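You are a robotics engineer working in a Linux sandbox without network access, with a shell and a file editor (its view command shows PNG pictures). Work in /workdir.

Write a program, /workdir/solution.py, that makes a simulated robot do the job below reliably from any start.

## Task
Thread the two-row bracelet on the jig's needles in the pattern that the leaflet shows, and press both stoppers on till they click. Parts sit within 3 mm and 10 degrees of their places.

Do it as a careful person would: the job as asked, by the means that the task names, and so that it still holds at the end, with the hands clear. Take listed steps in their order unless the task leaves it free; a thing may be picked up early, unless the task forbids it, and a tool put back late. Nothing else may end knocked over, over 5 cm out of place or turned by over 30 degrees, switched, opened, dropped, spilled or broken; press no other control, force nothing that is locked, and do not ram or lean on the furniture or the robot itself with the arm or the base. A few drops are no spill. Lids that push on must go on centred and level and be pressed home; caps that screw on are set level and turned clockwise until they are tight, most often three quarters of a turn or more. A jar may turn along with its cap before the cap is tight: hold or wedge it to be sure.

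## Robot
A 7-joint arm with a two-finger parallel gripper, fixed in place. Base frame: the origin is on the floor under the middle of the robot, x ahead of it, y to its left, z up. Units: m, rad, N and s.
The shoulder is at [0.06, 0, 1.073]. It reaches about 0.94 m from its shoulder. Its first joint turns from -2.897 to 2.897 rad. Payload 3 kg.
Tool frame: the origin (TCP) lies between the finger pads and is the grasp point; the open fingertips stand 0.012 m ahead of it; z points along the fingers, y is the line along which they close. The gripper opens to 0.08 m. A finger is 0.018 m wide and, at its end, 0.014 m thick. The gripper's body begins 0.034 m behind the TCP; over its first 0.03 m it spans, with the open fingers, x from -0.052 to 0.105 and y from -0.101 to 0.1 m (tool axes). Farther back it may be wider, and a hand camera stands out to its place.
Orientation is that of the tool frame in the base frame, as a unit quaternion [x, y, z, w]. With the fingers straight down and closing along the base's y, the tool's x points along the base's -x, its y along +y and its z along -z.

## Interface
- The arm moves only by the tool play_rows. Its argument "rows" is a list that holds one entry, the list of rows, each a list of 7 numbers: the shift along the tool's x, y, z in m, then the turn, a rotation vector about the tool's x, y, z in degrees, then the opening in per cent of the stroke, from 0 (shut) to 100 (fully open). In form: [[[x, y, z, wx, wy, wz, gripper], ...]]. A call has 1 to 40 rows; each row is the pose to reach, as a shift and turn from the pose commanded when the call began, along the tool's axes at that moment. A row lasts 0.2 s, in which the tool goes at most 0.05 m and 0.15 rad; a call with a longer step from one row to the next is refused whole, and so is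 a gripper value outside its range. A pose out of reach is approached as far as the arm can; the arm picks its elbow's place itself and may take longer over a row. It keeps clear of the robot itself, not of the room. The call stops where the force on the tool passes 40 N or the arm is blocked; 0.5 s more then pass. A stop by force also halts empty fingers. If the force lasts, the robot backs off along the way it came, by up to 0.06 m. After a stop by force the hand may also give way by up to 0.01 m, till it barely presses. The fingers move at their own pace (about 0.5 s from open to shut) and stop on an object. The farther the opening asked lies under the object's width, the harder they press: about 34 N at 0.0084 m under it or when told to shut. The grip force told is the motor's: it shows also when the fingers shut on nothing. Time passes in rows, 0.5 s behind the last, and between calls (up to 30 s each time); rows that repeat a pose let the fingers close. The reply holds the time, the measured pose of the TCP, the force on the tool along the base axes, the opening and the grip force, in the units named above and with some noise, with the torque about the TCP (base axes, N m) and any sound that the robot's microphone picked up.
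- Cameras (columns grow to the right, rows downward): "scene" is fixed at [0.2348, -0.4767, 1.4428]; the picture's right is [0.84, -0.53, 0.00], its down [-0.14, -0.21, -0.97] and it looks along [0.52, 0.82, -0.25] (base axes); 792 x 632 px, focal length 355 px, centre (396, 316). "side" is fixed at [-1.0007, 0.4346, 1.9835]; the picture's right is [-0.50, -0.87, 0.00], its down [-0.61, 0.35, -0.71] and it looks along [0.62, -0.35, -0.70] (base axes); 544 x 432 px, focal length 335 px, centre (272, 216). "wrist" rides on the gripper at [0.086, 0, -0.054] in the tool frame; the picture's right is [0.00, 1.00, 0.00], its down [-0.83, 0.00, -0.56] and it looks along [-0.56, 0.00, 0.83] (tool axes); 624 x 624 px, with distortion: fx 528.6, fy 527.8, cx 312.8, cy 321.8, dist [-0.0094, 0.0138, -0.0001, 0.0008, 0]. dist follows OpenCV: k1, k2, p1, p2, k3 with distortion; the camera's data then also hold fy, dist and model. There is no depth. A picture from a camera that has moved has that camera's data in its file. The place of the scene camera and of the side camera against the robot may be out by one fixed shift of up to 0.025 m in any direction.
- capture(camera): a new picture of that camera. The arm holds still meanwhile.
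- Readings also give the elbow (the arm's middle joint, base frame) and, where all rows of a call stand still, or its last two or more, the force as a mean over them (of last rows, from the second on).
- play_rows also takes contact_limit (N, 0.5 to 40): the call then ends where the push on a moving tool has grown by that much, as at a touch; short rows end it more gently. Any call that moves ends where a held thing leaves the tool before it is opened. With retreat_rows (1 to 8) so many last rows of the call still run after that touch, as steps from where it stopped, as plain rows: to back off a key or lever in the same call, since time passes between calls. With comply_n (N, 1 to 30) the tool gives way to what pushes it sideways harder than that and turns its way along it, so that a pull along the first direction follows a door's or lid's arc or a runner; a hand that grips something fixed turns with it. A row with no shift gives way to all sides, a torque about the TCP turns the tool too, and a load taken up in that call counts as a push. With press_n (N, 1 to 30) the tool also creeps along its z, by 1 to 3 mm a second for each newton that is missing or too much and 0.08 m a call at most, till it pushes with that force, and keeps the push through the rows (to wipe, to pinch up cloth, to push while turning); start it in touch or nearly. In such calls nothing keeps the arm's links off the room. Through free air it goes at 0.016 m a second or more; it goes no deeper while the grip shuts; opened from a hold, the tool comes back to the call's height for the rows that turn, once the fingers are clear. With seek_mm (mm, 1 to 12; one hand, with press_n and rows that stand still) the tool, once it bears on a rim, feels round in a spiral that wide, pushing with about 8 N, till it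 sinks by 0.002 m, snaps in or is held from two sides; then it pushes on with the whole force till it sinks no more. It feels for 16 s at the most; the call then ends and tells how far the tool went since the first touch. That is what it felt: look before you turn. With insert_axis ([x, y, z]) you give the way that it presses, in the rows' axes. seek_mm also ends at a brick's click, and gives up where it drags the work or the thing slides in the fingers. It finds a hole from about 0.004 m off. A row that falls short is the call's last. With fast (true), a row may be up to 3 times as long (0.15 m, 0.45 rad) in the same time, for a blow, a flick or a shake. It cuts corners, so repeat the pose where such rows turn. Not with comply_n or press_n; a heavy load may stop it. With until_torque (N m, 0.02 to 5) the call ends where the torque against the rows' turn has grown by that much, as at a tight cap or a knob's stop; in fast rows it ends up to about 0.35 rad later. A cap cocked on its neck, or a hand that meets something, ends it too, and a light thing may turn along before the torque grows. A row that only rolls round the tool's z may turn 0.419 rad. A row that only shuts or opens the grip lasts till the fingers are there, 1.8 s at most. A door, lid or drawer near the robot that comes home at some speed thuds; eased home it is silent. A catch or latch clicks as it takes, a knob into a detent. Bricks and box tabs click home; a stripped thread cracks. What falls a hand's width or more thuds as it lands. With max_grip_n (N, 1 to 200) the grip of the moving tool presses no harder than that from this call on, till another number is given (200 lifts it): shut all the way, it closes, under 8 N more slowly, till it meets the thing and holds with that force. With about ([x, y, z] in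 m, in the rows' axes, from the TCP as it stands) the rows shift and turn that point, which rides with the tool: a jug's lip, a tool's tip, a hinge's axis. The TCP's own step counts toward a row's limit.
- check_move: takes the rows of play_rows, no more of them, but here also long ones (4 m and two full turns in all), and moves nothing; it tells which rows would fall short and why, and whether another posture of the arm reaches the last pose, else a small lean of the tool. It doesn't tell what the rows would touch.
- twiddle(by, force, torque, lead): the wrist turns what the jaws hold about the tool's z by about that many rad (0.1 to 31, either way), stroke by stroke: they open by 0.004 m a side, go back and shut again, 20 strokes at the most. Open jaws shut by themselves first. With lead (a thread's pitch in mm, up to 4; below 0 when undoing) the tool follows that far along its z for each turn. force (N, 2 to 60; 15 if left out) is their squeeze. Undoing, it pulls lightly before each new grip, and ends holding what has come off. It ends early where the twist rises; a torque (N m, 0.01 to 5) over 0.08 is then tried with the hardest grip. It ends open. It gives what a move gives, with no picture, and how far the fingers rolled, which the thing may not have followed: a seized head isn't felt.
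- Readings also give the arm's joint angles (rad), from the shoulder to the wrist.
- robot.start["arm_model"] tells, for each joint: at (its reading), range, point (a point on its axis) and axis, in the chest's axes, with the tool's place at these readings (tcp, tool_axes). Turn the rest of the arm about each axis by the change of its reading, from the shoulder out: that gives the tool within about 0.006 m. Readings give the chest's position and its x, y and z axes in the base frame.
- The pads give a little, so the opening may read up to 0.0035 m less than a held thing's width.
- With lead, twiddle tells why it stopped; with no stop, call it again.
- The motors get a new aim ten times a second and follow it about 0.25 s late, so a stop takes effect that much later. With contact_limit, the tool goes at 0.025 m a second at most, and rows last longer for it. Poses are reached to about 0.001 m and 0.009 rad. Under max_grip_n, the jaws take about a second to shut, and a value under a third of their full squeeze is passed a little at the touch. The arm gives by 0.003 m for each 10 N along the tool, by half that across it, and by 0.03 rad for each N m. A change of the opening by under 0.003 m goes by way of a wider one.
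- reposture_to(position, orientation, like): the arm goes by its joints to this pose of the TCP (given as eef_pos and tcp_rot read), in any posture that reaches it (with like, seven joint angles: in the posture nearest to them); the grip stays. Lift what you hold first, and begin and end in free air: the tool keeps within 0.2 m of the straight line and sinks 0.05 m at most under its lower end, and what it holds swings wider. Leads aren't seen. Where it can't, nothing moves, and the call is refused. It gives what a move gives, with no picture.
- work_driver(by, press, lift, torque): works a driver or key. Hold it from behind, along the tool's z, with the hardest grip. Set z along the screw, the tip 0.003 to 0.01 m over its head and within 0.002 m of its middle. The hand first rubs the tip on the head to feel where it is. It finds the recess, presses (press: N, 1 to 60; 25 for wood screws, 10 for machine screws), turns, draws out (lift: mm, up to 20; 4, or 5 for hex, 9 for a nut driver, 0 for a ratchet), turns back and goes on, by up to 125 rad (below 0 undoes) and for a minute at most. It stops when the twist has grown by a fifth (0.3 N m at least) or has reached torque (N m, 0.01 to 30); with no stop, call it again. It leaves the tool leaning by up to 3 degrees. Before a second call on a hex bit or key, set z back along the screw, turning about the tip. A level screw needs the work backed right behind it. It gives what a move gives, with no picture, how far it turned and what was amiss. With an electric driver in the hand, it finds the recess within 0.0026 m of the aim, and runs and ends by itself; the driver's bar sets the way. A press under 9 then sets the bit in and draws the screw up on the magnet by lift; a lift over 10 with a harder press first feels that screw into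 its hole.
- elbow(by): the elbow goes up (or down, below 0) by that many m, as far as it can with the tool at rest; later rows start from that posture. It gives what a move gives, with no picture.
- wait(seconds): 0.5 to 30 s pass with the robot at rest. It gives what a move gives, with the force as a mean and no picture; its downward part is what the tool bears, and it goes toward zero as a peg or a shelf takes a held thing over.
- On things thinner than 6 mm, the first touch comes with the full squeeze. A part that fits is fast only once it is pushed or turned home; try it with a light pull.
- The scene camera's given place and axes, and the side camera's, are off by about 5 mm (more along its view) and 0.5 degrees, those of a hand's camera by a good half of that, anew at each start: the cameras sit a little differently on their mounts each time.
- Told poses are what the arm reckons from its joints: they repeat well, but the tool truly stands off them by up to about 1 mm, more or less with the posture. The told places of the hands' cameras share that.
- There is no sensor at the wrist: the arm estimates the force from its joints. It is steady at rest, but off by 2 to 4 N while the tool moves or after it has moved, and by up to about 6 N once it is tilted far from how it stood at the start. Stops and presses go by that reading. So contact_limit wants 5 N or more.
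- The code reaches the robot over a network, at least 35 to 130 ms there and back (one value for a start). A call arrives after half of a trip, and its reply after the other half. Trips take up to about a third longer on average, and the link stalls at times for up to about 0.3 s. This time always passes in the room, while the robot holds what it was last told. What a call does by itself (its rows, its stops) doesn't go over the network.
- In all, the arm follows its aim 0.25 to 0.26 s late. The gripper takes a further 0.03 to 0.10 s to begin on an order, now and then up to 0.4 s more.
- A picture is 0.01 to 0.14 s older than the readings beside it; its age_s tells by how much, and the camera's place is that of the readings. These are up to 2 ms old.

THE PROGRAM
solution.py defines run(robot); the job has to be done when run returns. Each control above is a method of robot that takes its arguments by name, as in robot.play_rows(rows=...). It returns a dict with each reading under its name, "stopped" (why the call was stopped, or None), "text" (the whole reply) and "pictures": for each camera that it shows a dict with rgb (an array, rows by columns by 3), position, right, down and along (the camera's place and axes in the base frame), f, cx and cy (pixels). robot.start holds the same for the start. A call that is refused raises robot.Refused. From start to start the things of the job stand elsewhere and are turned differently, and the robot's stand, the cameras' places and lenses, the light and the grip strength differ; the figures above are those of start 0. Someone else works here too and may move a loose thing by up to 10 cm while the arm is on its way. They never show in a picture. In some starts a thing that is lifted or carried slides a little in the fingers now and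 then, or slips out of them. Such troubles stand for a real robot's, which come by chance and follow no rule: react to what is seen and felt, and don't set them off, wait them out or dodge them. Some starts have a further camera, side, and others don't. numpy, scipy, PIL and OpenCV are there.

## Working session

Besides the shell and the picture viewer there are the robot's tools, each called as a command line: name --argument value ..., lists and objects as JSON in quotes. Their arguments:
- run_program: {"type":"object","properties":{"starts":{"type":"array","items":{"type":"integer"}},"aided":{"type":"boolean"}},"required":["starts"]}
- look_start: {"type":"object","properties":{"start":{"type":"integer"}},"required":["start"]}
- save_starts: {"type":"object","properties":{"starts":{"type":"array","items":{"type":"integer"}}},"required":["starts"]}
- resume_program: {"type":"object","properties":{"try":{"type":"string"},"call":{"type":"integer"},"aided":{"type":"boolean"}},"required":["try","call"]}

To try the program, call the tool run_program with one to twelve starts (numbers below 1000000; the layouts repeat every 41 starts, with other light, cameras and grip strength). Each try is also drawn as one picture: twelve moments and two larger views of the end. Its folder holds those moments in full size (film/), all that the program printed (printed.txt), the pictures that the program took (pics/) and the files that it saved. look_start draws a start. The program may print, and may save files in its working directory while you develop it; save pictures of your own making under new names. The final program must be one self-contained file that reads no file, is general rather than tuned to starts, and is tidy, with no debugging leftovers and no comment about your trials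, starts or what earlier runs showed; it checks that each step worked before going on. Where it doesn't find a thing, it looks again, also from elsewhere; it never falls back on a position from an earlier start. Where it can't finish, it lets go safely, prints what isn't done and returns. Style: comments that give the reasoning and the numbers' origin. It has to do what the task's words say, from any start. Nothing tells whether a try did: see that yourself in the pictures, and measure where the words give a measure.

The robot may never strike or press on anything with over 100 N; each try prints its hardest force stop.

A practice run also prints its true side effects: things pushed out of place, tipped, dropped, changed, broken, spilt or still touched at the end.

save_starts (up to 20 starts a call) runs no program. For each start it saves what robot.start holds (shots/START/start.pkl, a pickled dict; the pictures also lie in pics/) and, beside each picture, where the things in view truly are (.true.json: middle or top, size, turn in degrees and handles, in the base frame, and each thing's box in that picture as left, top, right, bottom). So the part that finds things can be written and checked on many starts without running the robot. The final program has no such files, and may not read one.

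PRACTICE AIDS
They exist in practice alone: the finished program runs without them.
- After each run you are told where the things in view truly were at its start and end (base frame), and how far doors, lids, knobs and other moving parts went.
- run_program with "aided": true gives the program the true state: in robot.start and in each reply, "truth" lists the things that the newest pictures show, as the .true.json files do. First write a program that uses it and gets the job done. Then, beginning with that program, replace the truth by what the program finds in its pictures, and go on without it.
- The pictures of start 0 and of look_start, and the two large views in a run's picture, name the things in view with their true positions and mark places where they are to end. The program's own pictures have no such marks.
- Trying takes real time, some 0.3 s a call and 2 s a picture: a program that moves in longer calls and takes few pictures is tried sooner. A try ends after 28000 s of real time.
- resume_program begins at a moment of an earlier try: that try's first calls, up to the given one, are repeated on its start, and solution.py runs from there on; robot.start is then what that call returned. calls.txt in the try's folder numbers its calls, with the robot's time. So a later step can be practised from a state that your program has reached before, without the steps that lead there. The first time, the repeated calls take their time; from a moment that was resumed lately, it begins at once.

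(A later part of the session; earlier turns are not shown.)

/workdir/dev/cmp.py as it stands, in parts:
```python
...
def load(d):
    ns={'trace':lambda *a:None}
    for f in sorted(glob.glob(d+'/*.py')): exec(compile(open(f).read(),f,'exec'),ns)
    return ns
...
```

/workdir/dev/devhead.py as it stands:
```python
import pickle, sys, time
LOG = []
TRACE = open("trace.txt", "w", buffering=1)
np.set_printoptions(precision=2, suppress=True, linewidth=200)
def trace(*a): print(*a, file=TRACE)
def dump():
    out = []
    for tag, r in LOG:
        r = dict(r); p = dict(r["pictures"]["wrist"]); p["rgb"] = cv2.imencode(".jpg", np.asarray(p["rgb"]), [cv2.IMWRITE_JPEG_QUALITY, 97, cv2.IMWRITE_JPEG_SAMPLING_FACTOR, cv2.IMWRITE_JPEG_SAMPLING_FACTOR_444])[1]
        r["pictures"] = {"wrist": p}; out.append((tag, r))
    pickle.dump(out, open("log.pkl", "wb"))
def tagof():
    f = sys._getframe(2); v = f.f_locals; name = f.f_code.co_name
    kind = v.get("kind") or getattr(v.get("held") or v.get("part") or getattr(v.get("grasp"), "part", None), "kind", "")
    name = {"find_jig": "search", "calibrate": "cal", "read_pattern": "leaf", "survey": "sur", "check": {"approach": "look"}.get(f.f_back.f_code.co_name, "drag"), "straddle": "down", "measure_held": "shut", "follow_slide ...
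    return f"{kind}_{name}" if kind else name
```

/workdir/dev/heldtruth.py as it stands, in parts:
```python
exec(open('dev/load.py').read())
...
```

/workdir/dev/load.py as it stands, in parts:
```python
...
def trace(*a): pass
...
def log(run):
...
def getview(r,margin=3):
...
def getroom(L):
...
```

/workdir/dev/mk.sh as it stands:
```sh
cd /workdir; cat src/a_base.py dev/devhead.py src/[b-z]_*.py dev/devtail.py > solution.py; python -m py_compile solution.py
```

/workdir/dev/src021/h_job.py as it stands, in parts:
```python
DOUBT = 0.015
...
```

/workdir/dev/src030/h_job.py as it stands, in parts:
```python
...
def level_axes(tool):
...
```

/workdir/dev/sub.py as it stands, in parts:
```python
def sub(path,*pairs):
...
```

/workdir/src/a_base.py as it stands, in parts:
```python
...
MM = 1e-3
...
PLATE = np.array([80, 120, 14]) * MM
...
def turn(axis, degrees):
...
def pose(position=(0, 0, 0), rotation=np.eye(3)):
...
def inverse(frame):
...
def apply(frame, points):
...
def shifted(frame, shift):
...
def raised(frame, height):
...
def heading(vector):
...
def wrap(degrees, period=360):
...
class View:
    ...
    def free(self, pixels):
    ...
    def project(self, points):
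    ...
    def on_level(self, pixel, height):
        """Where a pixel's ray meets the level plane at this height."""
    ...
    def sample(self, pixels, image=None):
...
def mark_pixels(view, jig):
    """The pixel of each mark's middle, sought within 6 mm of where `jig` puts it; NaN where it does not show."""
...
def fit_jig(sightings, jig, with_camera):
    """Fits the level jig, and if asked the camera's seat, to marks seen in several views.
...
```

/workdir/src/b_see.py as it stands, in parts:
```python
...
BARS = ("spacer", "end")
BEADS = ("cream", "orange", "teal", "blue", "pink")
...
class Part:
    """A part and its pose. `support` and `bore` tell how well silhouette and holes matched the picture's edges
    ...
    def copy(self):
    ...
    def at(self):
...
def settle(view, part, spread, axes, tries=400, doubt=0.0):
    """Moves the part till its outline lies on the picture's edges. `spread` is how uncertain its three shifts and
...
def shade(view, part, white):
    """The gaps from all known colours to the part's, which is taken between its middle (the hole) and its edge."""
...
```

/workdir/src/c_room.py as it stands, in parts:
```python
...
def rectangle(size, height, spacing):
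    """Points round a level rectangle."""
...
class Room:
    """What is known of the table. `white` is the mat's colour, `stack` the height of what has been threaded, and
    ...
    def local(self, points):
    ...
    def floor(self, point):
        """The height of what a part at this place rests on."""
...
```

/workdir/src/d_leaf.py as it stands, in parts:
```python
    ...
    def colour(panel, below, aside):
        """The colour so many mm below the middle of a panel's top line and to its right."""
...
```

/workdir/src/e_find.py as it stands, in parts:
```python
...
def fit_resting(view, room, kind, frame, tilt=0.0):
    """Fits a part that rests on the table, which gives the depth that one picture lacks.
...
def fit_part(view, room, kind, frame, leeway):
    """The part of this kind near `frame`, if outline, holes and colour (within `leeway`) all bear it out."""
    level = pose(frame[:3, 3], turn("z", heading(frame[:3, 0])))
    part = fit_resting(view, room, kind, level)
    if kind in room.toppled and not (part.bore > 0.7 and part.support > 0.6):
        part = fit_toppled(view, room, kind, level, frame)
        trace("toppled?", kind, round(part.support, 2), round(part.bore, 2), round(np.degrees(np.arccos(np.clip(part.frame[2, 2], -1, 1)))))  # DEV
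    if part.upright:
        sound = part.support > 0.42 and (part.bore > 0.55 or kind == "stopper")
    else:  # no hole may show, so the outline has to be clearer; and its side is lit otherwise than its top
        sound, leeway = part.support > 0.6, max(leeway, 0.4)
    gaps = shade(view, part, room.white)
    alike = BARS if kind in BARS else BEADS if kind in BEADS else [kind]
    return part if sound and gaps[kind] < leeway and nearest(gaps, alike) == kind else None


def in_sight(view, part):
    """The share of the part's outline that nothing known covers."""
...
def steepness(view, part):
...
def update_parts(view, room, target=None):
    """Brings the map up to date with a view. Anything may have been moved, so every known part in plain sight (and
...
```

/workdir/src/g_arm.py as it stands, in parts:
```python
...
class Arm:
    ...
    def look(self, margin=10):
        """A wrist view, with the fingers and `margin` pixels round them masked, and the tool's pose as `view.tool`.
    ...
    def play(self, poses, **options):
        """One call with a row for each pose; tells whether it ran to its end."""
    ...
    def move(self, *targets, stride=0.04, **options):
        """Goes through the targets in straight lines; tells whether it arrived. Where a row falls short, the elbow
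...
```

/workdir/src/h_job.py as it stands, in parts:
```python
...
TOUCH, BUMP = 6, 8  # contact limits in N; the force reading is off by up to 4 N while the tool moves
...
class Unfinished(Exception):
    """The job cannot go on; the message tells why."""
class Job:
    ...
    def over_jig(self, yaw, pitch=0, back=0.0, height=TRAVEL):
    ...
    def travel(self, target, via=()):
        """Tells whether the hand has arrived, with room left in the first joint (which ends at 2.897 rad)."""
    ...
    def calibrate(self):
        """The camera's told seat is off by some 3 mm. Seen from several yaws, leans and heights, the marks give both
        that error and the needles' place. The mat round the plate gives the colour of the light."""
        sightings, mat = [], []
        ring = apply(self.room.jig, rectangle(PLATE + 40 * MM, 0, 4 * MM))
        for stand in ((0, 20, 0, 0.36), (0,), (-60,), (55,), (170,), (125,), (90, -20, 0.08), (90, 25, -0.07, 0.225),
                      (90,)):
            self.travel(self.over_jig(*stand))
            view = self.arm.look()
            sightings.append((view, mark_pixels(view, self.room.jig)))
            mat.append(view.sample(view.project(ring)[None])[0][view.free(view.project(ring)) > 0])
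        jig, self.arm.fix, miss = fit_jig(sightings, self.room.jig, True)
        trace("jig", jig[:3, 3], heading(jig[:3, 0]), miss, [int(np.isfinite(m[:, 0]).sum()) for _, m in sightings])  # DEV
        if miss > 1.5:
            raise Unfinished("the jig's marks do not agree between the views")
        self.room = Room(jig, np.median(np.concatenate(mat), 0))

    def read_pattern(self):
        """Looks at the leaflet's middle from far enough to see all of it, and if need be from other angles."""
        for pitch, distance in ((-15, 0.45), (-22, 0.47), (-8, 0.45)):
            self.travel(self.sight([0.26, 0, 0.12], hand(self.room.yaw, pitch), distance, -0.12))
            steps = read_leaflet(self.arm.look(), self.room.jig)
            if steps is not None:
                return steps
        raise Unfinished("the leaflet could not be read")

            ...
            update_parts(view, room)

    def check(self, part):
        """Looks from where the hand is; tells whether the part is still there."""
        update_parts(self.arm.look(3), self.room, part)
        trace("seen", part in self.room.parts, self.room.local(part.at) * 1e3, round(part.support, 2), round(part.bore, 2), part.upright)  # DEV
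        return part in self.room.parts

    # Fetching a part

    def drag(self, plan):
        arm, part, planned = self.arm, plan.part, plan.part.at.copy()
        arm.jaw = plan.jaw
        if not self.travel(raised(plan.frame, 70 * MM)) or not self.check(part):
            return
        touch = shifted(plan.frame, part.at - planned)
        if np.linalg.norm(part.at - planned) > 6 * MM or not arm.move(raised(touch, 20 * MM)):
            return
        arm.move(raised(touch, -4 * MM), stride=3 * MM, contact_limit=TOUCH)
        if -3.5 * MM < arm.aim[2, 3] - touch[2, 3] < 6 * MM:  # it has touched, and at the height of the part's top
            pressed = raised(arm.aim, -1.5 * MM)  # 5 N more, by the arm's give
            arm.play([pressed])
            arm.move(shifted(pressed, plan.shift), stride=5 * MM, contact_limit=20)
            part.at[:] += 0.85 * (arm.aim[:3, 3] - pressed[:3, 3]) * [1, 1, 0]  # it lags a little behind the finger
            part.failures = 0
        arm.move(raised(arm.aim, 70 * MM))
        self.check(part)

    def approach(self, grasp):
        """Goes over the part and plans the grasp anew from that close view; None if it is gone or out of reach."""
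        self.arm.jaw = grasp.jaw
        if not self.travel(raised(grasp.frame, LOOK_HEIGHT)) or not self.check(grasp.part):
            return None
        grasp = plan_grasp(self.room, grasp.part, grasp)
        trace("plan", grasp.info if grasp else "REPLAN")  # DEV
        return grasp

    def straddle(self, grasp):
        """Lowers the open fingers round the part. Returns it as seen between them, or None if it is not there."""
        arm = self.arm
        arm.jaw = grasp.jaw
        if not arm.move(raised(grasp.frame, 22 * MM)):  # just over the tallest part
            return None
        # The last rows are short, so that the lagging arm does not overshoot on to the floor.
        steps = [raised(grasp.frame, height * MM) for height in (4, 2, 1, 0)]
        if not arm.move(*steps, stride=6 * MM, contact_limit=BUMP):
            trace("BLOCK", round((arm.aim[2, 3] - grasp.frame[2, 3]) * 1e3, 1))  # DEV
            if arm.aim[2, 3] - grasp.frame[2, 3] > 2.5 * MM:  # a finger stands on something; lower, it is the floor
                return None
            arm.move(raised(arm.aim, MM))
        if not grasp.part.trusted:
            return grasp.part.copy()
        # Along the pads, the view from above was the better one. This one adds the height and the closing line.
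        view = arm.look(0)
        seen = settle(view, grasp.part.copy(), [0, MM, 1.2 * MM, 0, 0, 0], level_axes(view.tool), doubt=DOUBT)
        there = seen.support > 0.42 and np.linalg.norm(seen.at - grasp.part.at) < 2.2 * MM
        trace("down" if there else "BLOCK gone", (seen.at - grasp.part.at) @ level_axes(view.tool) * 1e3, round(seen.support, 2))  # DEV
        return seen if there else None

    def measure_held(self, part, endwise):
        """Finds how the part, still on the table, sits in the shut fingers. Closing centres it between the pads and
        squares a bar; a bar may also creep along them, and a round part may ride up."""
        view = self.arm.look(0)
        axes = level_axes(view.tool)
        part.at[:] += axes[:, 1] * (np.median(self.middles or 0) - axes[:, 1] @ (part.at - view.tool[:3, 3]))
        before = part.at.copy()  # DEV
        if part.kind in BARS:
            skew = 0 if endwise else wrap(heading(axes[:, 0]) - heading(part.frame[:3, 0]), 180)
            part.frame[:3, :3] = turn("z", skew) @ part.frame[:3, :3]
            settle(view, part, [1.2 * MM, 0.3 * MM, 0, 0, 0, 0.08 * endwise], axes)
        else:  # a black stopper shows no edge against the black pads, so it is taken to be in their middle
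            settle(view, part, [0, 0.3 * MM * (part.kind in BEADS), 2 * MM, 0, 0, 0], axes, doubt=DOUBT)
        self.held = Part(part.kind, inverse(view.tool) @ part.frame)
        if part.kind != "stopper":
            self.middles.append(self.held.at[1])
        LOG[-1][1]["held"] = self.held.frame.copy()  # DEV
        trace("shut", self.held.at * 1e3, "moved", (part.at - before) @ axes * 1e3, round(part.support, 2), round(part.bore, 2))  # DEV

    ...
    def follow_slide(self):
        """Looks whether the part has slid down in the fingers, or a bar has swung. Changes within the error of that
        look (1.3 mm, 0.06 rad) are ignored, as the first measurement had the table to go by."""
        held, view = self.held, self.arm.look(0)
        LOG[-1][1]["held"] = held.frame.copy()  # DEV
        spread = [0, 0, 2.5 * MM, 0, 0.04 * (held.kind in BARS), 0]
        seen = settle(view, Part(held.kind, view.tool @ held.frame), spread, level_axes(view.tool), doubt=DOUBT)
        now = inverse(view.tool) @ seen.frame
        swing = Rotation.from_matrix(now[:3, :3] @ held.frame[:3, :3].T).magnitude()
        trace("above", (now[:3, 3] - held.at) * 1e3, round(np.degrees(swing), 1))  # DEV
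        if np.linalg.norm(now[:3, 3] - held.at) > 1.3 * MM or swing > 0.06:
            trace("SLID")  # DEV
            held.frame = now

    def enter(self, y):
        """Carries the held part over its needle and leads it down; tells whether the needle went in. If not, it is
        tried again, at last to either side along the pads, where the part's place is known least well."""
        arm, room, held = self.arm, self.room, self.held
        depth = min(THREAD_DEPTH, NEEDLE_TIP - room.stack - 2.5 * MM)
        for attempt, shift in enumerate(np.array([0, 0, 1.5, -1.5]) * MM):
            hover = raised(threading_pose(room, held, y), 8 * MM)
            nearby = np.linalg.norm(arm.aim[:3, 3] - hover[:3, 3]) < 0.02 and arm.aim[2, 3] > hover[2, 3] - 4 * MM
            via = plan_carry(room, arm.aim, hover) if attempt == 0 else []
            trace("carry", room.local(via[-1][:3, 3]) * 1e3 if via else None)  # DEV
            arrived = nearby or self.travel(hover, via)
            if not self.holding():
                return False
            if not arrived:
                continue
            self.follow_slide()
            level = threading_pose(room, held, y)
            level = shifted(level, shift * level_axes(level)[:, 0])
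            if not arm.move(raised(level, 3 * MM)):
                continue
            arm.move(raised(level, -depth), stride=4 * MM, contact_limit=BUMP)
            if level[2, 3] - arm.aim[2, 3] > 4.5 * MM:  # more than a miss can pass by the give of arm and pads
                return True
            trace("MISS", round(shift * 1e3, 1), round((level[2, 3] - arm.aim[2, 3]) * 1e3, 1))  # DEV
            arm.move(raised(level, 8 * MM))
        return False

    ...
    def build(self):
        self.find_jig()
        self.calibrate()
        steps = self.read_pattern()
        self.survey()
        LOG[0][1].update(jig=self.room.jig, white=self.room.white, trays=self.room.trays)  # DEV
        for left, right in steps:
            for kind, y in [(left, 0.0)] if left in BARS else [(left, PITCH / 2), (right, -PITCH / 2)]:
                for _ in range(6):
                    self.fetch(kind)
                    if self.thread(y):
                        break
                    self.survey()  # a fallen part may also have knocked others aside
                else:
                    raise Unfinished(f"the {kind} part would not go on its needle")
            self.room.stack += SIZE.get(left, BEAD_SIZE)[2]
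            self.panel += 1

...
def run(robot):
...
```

View /workdir/dev/a.png

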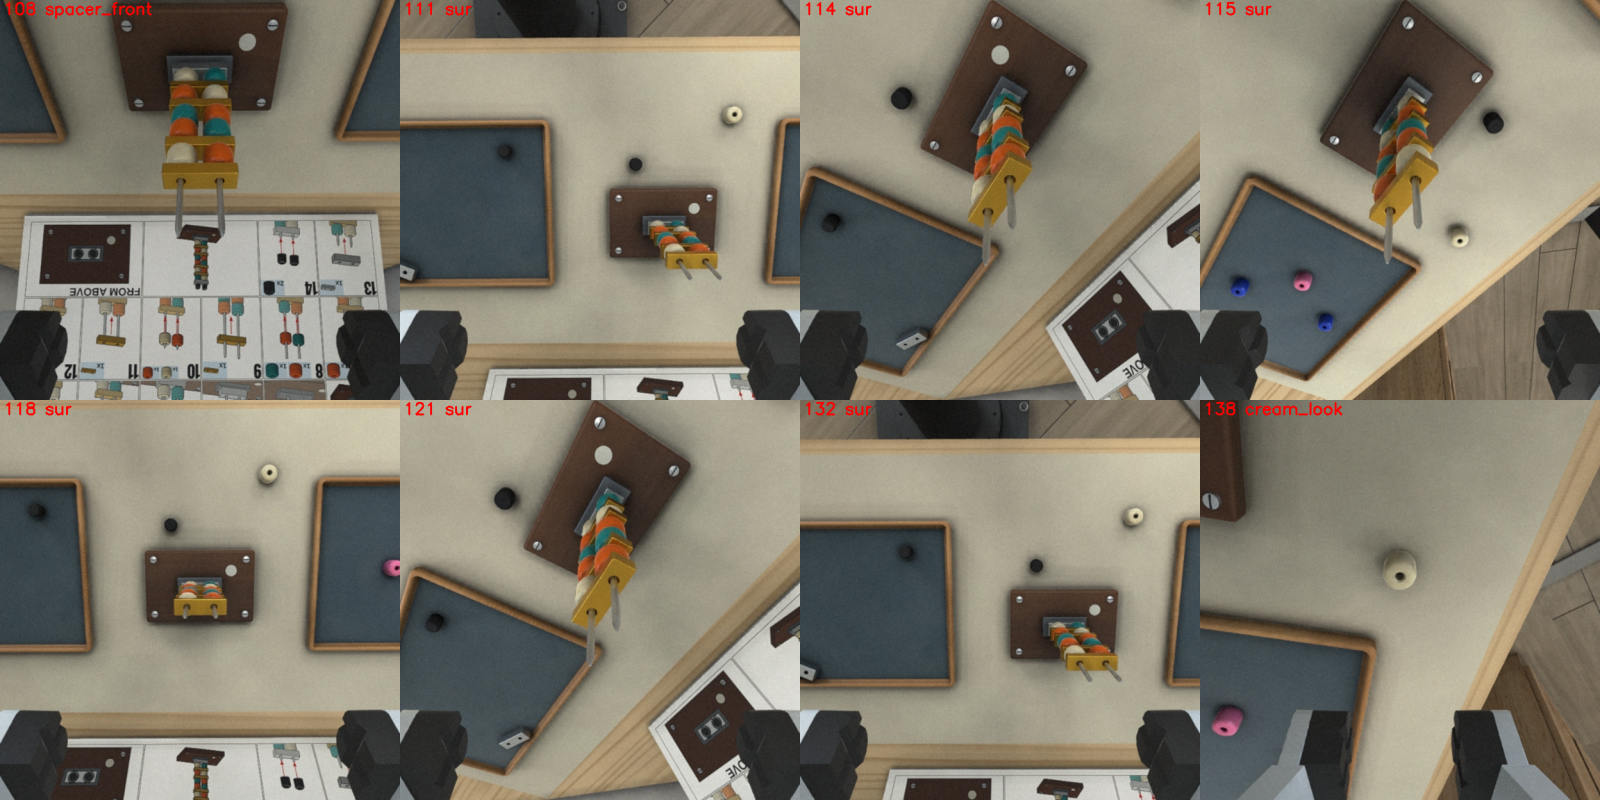

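```bash
cd /workdir; cat > dev/faint.py <<'EOF'
exec(open('dev/load.py').read())
from multiprocessing import Pool
NAMES={'cream':'cream','teal':'teal','orange':'orange','spacer':'spacer','end':'end bar','blue':'blue','pink':'pink'}
def one(run):
    rows=[]
    L=log(run)
    if 'jig' not in L[0][1]: return rows
    room=getroom(L); rng=np.random.default_rng(0)
    for i,(t,r) in enumerate(L):
        if not (t=='sur' or t.endswith('_look')) or 'truth' not in r: continue
        v=getview(r,3)
        for x in r['truth']:
            kind=[k for k,n in NAMES.items() if x['name'].startswith(n) or (k in BEADS and k in x['name'])]
            if not kind or x.get('tilt',0)>3: continue
            kind=kind[0]; c=np.array(x['centre']); loc=room.local(c)
            if np.hypot(*loc[:2])<0.03 or loc[2]>0.025: continue
            if kind!='cream' and rng.random()>0.12: continue
            p=Part(kind,pose(c,turn('z',x['yaw'] if kind in BARS else 0)))
            if steepness(v,p)<0.75 or in_sight(v,p)<0.95: continue
            q=fit_resting(v,room,kind,p.frame); g=shade(v,q,room.white)
            rows.append((run[5:],i,t,kind,room.floor(c)>room.table,q.support,q.bore,g[kind],1))
            e=c+room.jig[:3,:3]@np.r_[rng.normal(0,0.03,2),0]
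            if min(np.linalg.norm(np.array(y['centre'])-e) for y in r['truth'])>0.03:
                p.at[:]=e
                if steepness(v,p)>0.75 and in_sight(v,p)>0.95:
                    q=fit_resting(v,room,kind,p.frame); g=shade(v,q,room.white)
                    rows.append((run[5:],i,t,kind,room.floor(e)>room.table,q.support,q.bore,g[kind],0))
    return rows
with Pool(2) as p: rows=sum(p.map(one,sys.argv[1:],1),[])
pickle.dump(rows,open('dev/faint.pkl','wb'))
EOF
time OMP_NUM_THREADS=1 python dev/faint.py runs/03* runs/02[78]*; python - <<'EOF'
import pickle,numpy as np
np.set_printoptions(precision=2,suppress=True,linewidth=180)
R=pickle.load(open('/workdir/dev/faint.pkl','rb'))
for name,f in (('cream mat',lambda r:r[3]=='cream' and not r[4] and r[8]),('cream tray',lambda r:r[3]=='cream' and r[4] and r[8]),('other',lambda r:r[3]!='cream' and r[8]),('empty',lambda r:not r[8])):
    a=np.array([r[5:8] for r in R if f(r)]); q=[0,1,5,25,50] if name!='empty' else [50,90,99,99.9,100]
    print(name,len(a),'sup',np.percentile(a[:,0],q),'bore',np.percentile(a[:,1],q),'sum',np.percentile(a[:,0]+a[:,1],q),'col',np.percentile(a[:,2],[50,99]))
print([ (r[0],r[1],r[3],round(float(r[5]),2),round(float(r[6]),2)) for r in R if r[8] and r[3]=='cream' and (r[5]<0.45 or r[6]<0.55)][:30])
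EOF
```

```text
cream mat 326 sup [0.34 0.36 0.58 0.71 0.82] bore [0.07 0.89 0.91 0.94 0.95] sum [0.41 1.31 1.54 1.66 1.78] col [0.03 0.11]
cream tray 120 sup [0.91 0.92 0.93 0.96 0.97] bore [0.89 0.9  0.91 0.93 0.95] sum [1.83 1.83 1.86 1.9  1.92] col [0.04 0.1 ]
other 164 sup [0.24 0.71 0.75 0.84 0.88] bore [0.77 0.8  0.87 0.91 0.93] sum [1.08 1.6  1.67 1.77 1.8 ] col [0.06 0.2 ]
empty 285 sup [0.07 0.2  0.39 0.47 0.49] bore [0.02 0.13 0.27 0.41 0.44] sum [0.11 0.29 0.53 0.6  0.62] col [0.42 1.29]
[('030_start46', 91, 'cream', 0.35, 0.07), ('031_start61', 88, 'cream', 0.34, 0.97), ('031_start61', 115, 'cream', 0.36, 0.96), ('031_start61', 122, 'cream', 0.41, 0.93), ('031_start61', 129, 'cream', 0.35, 0.97), ('031_start61', 136, 'cream', 0.39, 0.92), ('031_start63', 96, 'cream', 0.36, 0.85), ('031_start63', 104, 'cream', 0.37, 0.89)]
real	0m17.008s
user	0m28.517s
sys	0m4.115s
```

```bash
cd /workdir; cat runs/02[5-9]*/trace.txt runs/03*/trace.txt | grep -A1 'cream_down' | grep '^down\|^BLOCK' | awk '{print $NF, $1}' | sort -n | head -12 | tr '\n' ';'; echo; cat runs/02[5-9]*/trace.txt runs/03*/trace.txt | grep '^down' | awk '{print $NF}' | sort -n | head -12 | tr '\n' ';'; echo;  cat runs/02[5-9]*/trace.txt runs/03*/trace.txt | grep '^BLOCK gone' | awk '{print $NF}' | sort -n | tr '\n' ';'; echo; cat runs/02[5-9]*/trace.txt runs/03*/trace.txt | grep '^placed' | awk '{print $4, $2}' | sort -n | head -24 | tr '\n' ';'; echo; sed -n '/look 8[5-9]/,/look 97/p' runs/031_start62/trace.txt | grep -v '^  play' | cut -c1-150 | head -40;  python dev/heldtruth.py runs/031_start62 spacer 88,89,90,93 spacer
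```

```text
0.02 BLOCK;0.04 BLOCK;0.15 BLOCK;0.5 down;0.54 down;0.56 down;0.56 down;0.56 down;0.57 down;0.58 down;0.58 down;0.59 down;
0.46;0.46;0.5;0.53;0.54;0.54;0.55;0.55;0.56;0.56;0.56;0.57;
-0.03;-0.01;-0.0;0.01;0.02;0.02;0.03;0.03;0.03;0.03;0.04;0.04;0.06;0.1;0.12;0.14;0.15;
-0.01 spacer;0.02 cream;0.02 cream;0.03 cream;0.03 orange;0.04 cream;0.04 end;0.05 cream;0.05 cream;0.05 orange;0.05 teal;0.06 cream;0.06 cream;0.06 orange;0.06 teal;0.07 end;0.08 cream;0.09 cream;0.09 cream;0.09 cream;0.09 spacer;0.09 spacer;0.1 orange;0.1 spacer;
  look 85 above [0.26, -0.03, 0.031, 2.506, -0.009, 0.67, -1.269]
above [-0.01 -0.    1.87] 0.0
SLID
  look 86 cream_front [0.051, -0.293, 0.321, 2.763, 0.0, 0.414, 0.37]
placed cream 0.5 0.72 0.02
FETCH spacer [  83.4  -344.35    4.  ] yaw=-91 pitch=0 skew=-6 w=39 aside=3.0 lift=0 slack=6.0 gap=3.9 body=33 reach=135 cost=3.1
  look 87 spacer_look [-0.248, 0.389, -0.115, 2.162, 0.07, 0.592, -0.394]
seen True [  83.6  -344.09    4.  ] 0.83 0.86 True
plan yaw=-91 pitch=0 skew=-6 w=39 aside=3.0 lift=0 slack=6.0 gap=4.1 body=33 reach=135 cost=3.0
  look 88 spacer_down [-0.281, 0.623, -0.073, 2.112, 0.113, 0.41, -0.428]
down [ 0.   -0.34 -0.14] 0.59
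  look 89 spacer_shut [-0.281, 0.623, -0.073, 2.112, 0.113, 0.41, -0.428]
shut [ 2.23  0.14 10.78] moved [ 0.51 -0.25 -0.  ] 0.6 0.84
carry [  -0. -150.   48.]
  look 90 above [0.248, -0.016, 0.061, 2.489, 0.002, 0.668, 0.421]
above [ 0.   -0.    1.29] 0.5
MISS 0.0 3.3
carry None
  look 91 above [0.246, -0.023, 0.059, 2.492, 0.016, 0.674, 0.405]
above [-0.01 -0.01  1.14] 0.7
MISS 0.0 4.0
carry None
  look 92 above [0.246, -0.021, 0.063, 2.492, 0.002, 0.67, 0.421]
above [ 0.   -0.    1.31] 0.4
SLID
MISS 1.5 2.4
carry None
  look 93 above [0.243, -0.017, 0.061, 2.482, 0.012, 0.688, 0.4]
above [ 0.    0.   -0.16] 1.2
MISS -1.5 1.9
SET DOWN spacer [-118.72  -38.06   15.88] 0.0
  look 94 sur [-0.03, 0.213, -0.274, 1.829, -0.066, 1.508, -0.297]
  look 95 sur [0.148, 0.14, -0.119, 1.916, 0.03, 1.504, 0.024]
  look 96 sur [0.319, 0.25, 0.037, 1.772, 0.129, 1.518, 0.321]
  look 97 sur [0.494, 0.552, 0.145, 1.328, 0.171, 1.609, 0.614]
88 spacer_down spacer bar true-tcp [ -3.    -0.86 -11.03] abs [0.586, -0.203, 0.744] tilt 0 yaw 95.0 held None
89 spacer_shut spacer bar true-tcp [ -2.02   0.15 -11.03] abs [0.587, -0.202, 0.744] tilt 0 yaw 95.0 held [ -2.23   0.14 -10.78]
90 above spacer bar true-tcp [ -1.99  -0.26 -10.28] abs [0.504, 0.142, 0.923] tilt 0 yaw 82.0 held [ -2.23   0.14 -10.78]
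93 above spacer bar true-tcp [ -3.33  -0.42 -10.47] abs [0.503, 0.141, 0.925] tilt 1 yaw 83.0 held [ -2.37   0.14 -12.06]
```

View /workdir/dev/a.png

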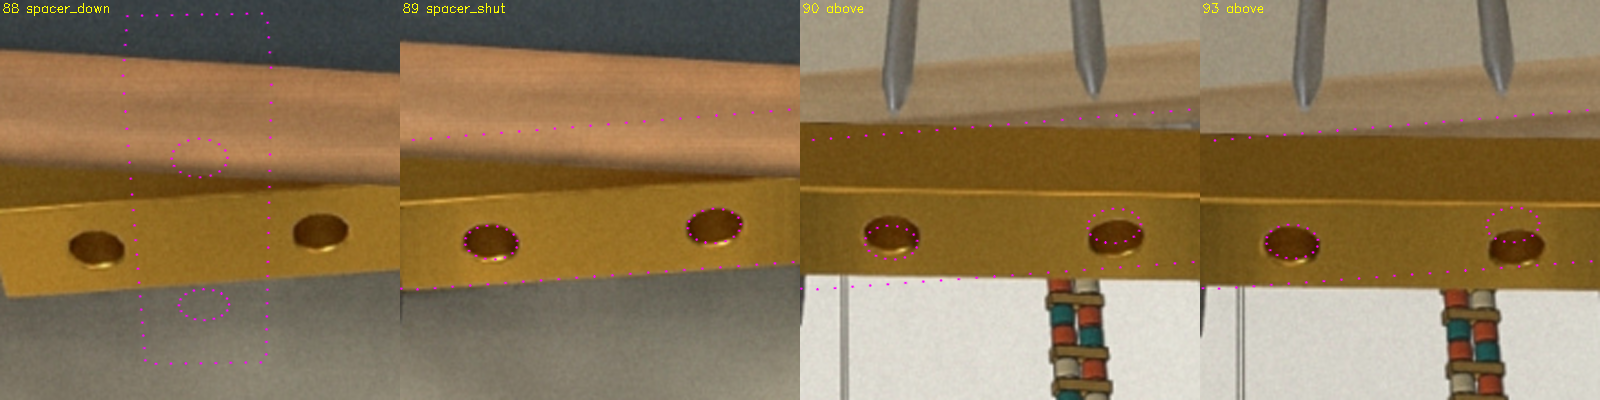

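```bash
cd /workdir; cp -r src dev/src031; cat dev/sub.py; grep -c '^placed' runs/03*/trace.txt | awk -F: '$2!=21 {printf "%s ",$0}'; echo; cat runs/03*/trace.txt | grep '^placed\|^NOT PL' | awk '$1=="NOT"||$4<0.5||$3>2||$3<-2||$5>0.4' | tr '\n' ';'
cat > /tmp/e.py <<'EOF'
exec(open('dev/sub.py').read())
sub('h_job.py',
(('''        sightings, mat = [], []
''','''        self.room = Room(jig, np.median(np.concatenate(mat), 0))
'''),'''        arm, jig, sightings, mat = self.arm, self.room.jig, [], []
        ring = rectangle(PLATE + 40 * MM, 0, 4 * MM)
        for stand in ((0, 20, 0, 0.36), (0,), (-60,), (55,), (170,), (125,), (90, -20, 0.08), (90, 25, -0.07, 0.225),
                      (90,)):
            self.travel(self.over_jig(*stand))
            view = arm.look()
            sightings.append((view, mark_pixels(view, jig)))
            jig, arm.fix, _ = fit_jig(sightings, jig, True)  # at once, or a half turn would double the seat's error
            pixels = view.project(apply(jig, ring))
            mat.append(view.sample(pixels[None])[0][view.free(pixels) > 0])
        # With the seat known, all marks are sought once more, which mends any that were mistaken at first.
        for view, _ in sightings:
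            view.frame = view.told @ arm.fix
        sightings = [(view, mark_pixels(view, jig)) for view, _ in sightings]
        jig, arm.fix, miss = fit_jig(sightings, jig, True)
        trace("jig", jig[:3, 3], heading(jig[:3, 0]), miss, [int(np.isfinite(m[:, 0]).sum()) for _, m in sightings])  # DEV
        self.room = Room(jig, np.median(np.concatenate(mat), 0))
        return miss < 1.5 and np.isfinite([marks for _, marks in sightings]).mean() > 0.5
'''))
EOF
sed -n 1,20p dev/sub.py >/dev/null
```

```text
def sub(path,*pairs):
    s=open('/workdir/src/'+path).read()
    for a,b in pairs:
        if isinstance(a,tuple):
            i=s.index(a[0]); j=s.index(a[1],i); s=s[:i]+b+s[j:]
        else:
            assert a in s,(path,a)
            s=s.replace(a,b)
    open('/workdir/src/'+path,'w').write(s)
runs/030_start42/trace.txt:20 runs/030_start43/trace.txt:20 runs/030_start44/trace.txt:20 runs/030_start45/trace.txt:20 runs/030_start46/trace.txt:20 runs/030_start47/trace.txt:20 runs/030_start48/trace.txt:20 runs/030_start49/trace.txt:20 runs/030_start50/trace.txt:20 runs/030_start51/trace.txt:20 runs/030_start52/trace.txt:20 runs/030_start53/trace.txt:20 runs/031_start54/trace.txt:20 runs/031_start55/trace.txt:23 runs/031_start56/trace.txt:14 runs/031_start57/trace.txt:20 runs/031_start58/trace.txt:20 runs/031_start59/trace.txt:20 runs/031_start60/trace.txt:20 runs/031_start61/trace.txt:20 runs/031_start62/trace.txt:20 runs/031_start63/trace.txt:20 runs/031_start64/trace.txt:0 runs/031_start65/trace.txt:20 
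placed cream -0.9 0.49 0.04;placed orange -0.6 0.81 0.42;placed orange 0.5 0.82 0.5;placed orange 0.1 0.82 0.42;placed teal 0.2 0.06 1.26;placed teal 2.6 0.05 1.48;placed teal -6.1 0.24 1.67;NOT PLACED;
```

```bash
cd /workdir; cat > /tmp/e.py <<'EOF'
exec(open('dev/sub.py').read())
sub('h_job.py',
(('''        """The camera's told seat is off by some 3 mm.''','''    def read_pattern(self):'''),
'''        """The camera's told seat is off by some 3 mm. Seen from several yaws, leans and heights, the marks give both
        that error and the needles' place; tells whether they agree. The mat round the plate gives the light's colour.
        """
        arm, jig, sightings, mat = self.arm, self.room.jig, [], []
        ring = rectangle(PLATE + 40 * MM, 0, 4 * MM)
        for stand in ((0, 20, 0, 0.36), (0,), (-60,), (55,), (170,), (125,), (90, -20, 0.08), (90, 25, -0.07, 0.225),
                      (90,)):
            self.travel(self.over_jig(*stand))
            view = arm.look()
            sightings.append((view, mark_pixels(view, jig)))
            jig, arm.fix, _ = fit_jig(sightings, jig, True)  # at once, as a half turn would double the seat's error
            pixels = view.project(apply(jig, ring))
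            mat.append(view.sample(pixels[None])[0][view.free(pixels) > 0])
        # With the seat known, all marks are sought once more, which mends any that were mistaken at first.
        for view, _ in sightings:
            view.frame = view.told @ arm.fix
        sightings = [(view, mark_pixels(view, jig)) for view, _ in sightings]
        jig, arm.fix, miss = fit_jig(sightings, jig, True)
        trace("jig", jig[:3, 3], heading(jig[:3, 0]), miss, [int(np.isfinite(m[:, 0]).sum()) for _, m in sightings])  # DEV
        self.room = Room(jig, np.median(np.concatenate(mat), 0))
        return miss < 1.5 and np.isfinite([marks for _, marks in sightings]).mean() > 0.5

'''),
('''        self.calibrate()
''','''        if not (self.calibrate() or self.calibrate()):
            raise Unfinished("the jig's marks do not agree between the views")
'''),
(('''    def check(self, part):''','''    # Fetching a part'''),
'''    def check(self, part, strict=True):
        """Looks from where the hand is; tells whether the part is still there. Unless `strict`, it is taken to be
        there if this view does not show its place."""
        update_parts(self.arm.look(3), self.room, part if strict else None)
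        trace("seen", part in self.room.parts, self.room.local(part.at) * 1e3, round(part.support, 2), round(part.bore, 2), part.upright)  # DEV
        return part in self.room.parts

'''),
(('''    def drag(self, plan):''','''    def approach(self, grasp):'''),
'''    def drag(self, plan):
        """The dragging finger may hide the part from the camera, so it is the touch that tells whether it is there."""
        arm, part, planned = self.arm, plan.part, plan.part.at.copy()
        arm.jaw = plan.jaw
        if not self.travel(raised(plan.frame, 70 * MM)) or not self.check(part, strict=False):
            return
        touch = shifted(plan.frame, part.at - planned)
        if np.linalg.norm(part.at - planned) > 6 * MM or not arm.move(raised(touch, 20 * MM)):
            return
        arm.move(raised(touch, -4 * MM), stride=3 * MM, contact_limit=TOUCH)
        touched = -3.5 * MM < arm.aim[2, 3] - touch[2, 3] < 6 * MM  # at about the height of the part's top
        if touched:
            pressed = raised(arm.aim, -1.5 * MM)  # 5 N more, by the arm's give
            arm.play([pressed])
            arm.move(shifted(pressed, plan.shift), stride=5 * MM, contact_limit=20)
            part.at[:] += 0.85 * (arm.aim[:3, 3] - pressed[:3, 3]) * [1, 1, 0]  # it lags a little behind the finger
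            part.failures = 0
        arm.move(raised(arm.aim, 70 * MM))
        self.check(part, strict=not touched)

'''),
('seen.support > 0.42 and np','seen.support > 0.3 and np'),
(('''        squares a bar; a bar may also creep''','''        self.held = Part(part.kind, inverse(view.tool)'''),
'''        squares a bar; it may also creep along them or ride up, which look alike from the camera's slant."""
        view = self.arm.look(0)
        axes = level_axes(view.tool)
        part.at[:] += axes[:, 1] * (np.median(self.middles or 0) - axes[:, 1] @ (part.at - view.tool[:3, 3]))
        before = part.at.copy()  # DEV
        if part.kind in BARS:  # flat sides stay down, and creep as they are squared
            skew = 0 if endwise else wrap(heading(axes[:, 0]) - heading(part.frame[:3, 0]), 180)
            part.frame[:3, :3] = turn("z", skew) @ part.frame[:3, :3]
            settle(view, part, [2.5 * MM, 0.3 * MM, 0, 0, 0, 0.08 * endwise], axes)
        elif part.kind in BEADS:  # a bead rides up by a fraction of a millimetre; what looks like more is creep
            highest = part.at[2] + 0.7 * MM
            settle(view, part, [0, 0.3 * MM, 2 * MM, 0, 0, 0], axes, doubt=DOUBT)
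            part.at[:] = view.on_level(view.project(part.at), min(part.at[2], highest))
        else:  # a black stopper shows no edge against the black pads, so it is taken to be in their middle
            settle(view, part, [0, 0, 2 * MM, 0, 0, 0], axes, doubt=DOUBT)
'''),
(('''        """Looks whether the part has slid down''','''        seen = settle(view, Part(held.kind'''),
'''        """Looks whether the part has slid down in the fingers, or a bar has swung or, held by its ends, come square.
        Changes within the error of that look (1.3 mm, 0.06 rad) are ignored, as the first measurement had the table
        to go by."""
        held, view = self.held, self.arm.look(0)
        LOG[-1][1]["held"] = held.frame.copy()  # DEV
        bar = held.kind in BARS
        spread = [0, 0, 2.5 * MM, 0, 0.04 * bar, 0.08 * (bar and abs(held.frame[1, 0]) > 0.7)]
'''),
('np.array([0, 0, 1.5, -1.5])','np.array([0, 0, -1.5, 1.5])'),
)
sub('e_find.py',
('''        sound = part.support > 0.42 and (part.bore > 0.55 or kind == "stopper")
''','''        # The dark hole is the surer sign: a cream bead's outline fades on the pale mat.
        sound = part.support > 0.42 if kind == "stopper" else part.support > 0.25 and part.bore > 0.55
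'''))
EOF
python /tmp/e.py; sh dev/mk.sh; cat dev/surcheck.py | head -30; OMP_NUM_THREADS=1 python dev/surcheck.py runs/03* 2>&1 | cut -c1-200 | tail -30
```

```text
exec(open('dev/load.py').read())
from multiprocessing import Pool
def one(run):
    L=pickle.load(open(run+'/log.pkl','rb')); room=getroom(L)
    def V(r):
        p=r['pictures']['wrist']; p['rgb']=cv2.imdecode(p['rgb'],1); return getview(r,10)
    steps=read_leaflet(V([r for t,r in L if t=='leaf'][-1]),room.jig)
    rs=[]
    for t,r in L:
        if t.startswith('sur'): rs.append(r)
        elif rs: break
    vs=[V(r) for r in rs]; trays=find_trays(vs,room.jig,room.white)
    for v in vs: update_parts(v,room)
    cnt={k:sum(p.kind==k for p in room.parts) for k in COLOURS if k!='plate'}
    T={tuple(x['centre']):x for r in rs for x in r.get('truth',[])}.values()
    miss=[(x['name'],(room.local(x['centre'])*1e3).round()) for x in T if any(k in x['name'].split() for k in cnt) and not any(p.kind in x['name'] and np.linalg.norm(p.at-x['centre'])<0.004 for p in room.parts)]
    return run,len(trays),steps and ''.join(a[0]+b[0] for a,b in steps),list(cnt.values()),miss
if __name__=='__main__':
    with Pool(2) as P:
        for r in P.map(one,sys.argv[1:]): print(*r)
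multiprocessing.pool.RemoteTraceback: 
"""
Traceback (most recent call last):
  File "/workdir/dev/surcheck.py", line 4, in one
    L=pickle.load(open(run+'/log.pkl','rb')); room=getroom(L)
                                                   ~~~~~~~^^^
  File "<string>", line 32, in getroom
KeyError: 'jig'
"""

The above exception was the direct cause of the following exception:

Traceback (most recent call last):
  File "/workdir/dev/surcheck.py", line 20, in <module>
    for r in P.map(one,sys.argv[1:]): print(*r)
             ~~~~~^^^^^^^^^^^^^^^^^^
KeyError: 'jig'
```

```bash
cd /workdir; OMP_NUM_THREADS=1 python dev/surcheck.py $(ls -d runs/03* | grep -v start64) 2>&1 | cut -d' ' -f2- | sort | uniq -c | cut -c1-200; cat dev/sum.sh; sh dev/mk.sh
```

```text
     23 2 eetcsscossottossocsscteess [2, 4, 2, 4, 4, 4, 2, 1] []
cd /workdir
for d in "$@"; do echo "== $d  $(grep -c '^shut' $d/trace.txt) picks"; awk '
/^FETCH/{f=$0; shown=0}
function hdr(){ if(!shown){print substr(f,1,150); shown=1} }
/^above/{ab=$0}
/^  look/{lk=$2}
/^SLID/{hdr(); print "   SLID #" lk, ab}
/^(MISS|NOT|NOCLICK|seen False|SET|SHIFT|BLOCK|RELE|RESU|RECL|REPL|REFU|CORN|ELBOWX)/{hdr(); print "   #" lk, $0}
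/^  play/ && (!/None$/ || / row [0-9]+ \(/) && !/changed by as much/{hdr(); print "   #" lk, substr($0,1,220)}
/^placed/ && ($4<0.5 || $5>0.38 || $3>2 || $3<-2){hdr(); print "   #" lk, $0}
' $d/trace.txt; done
```

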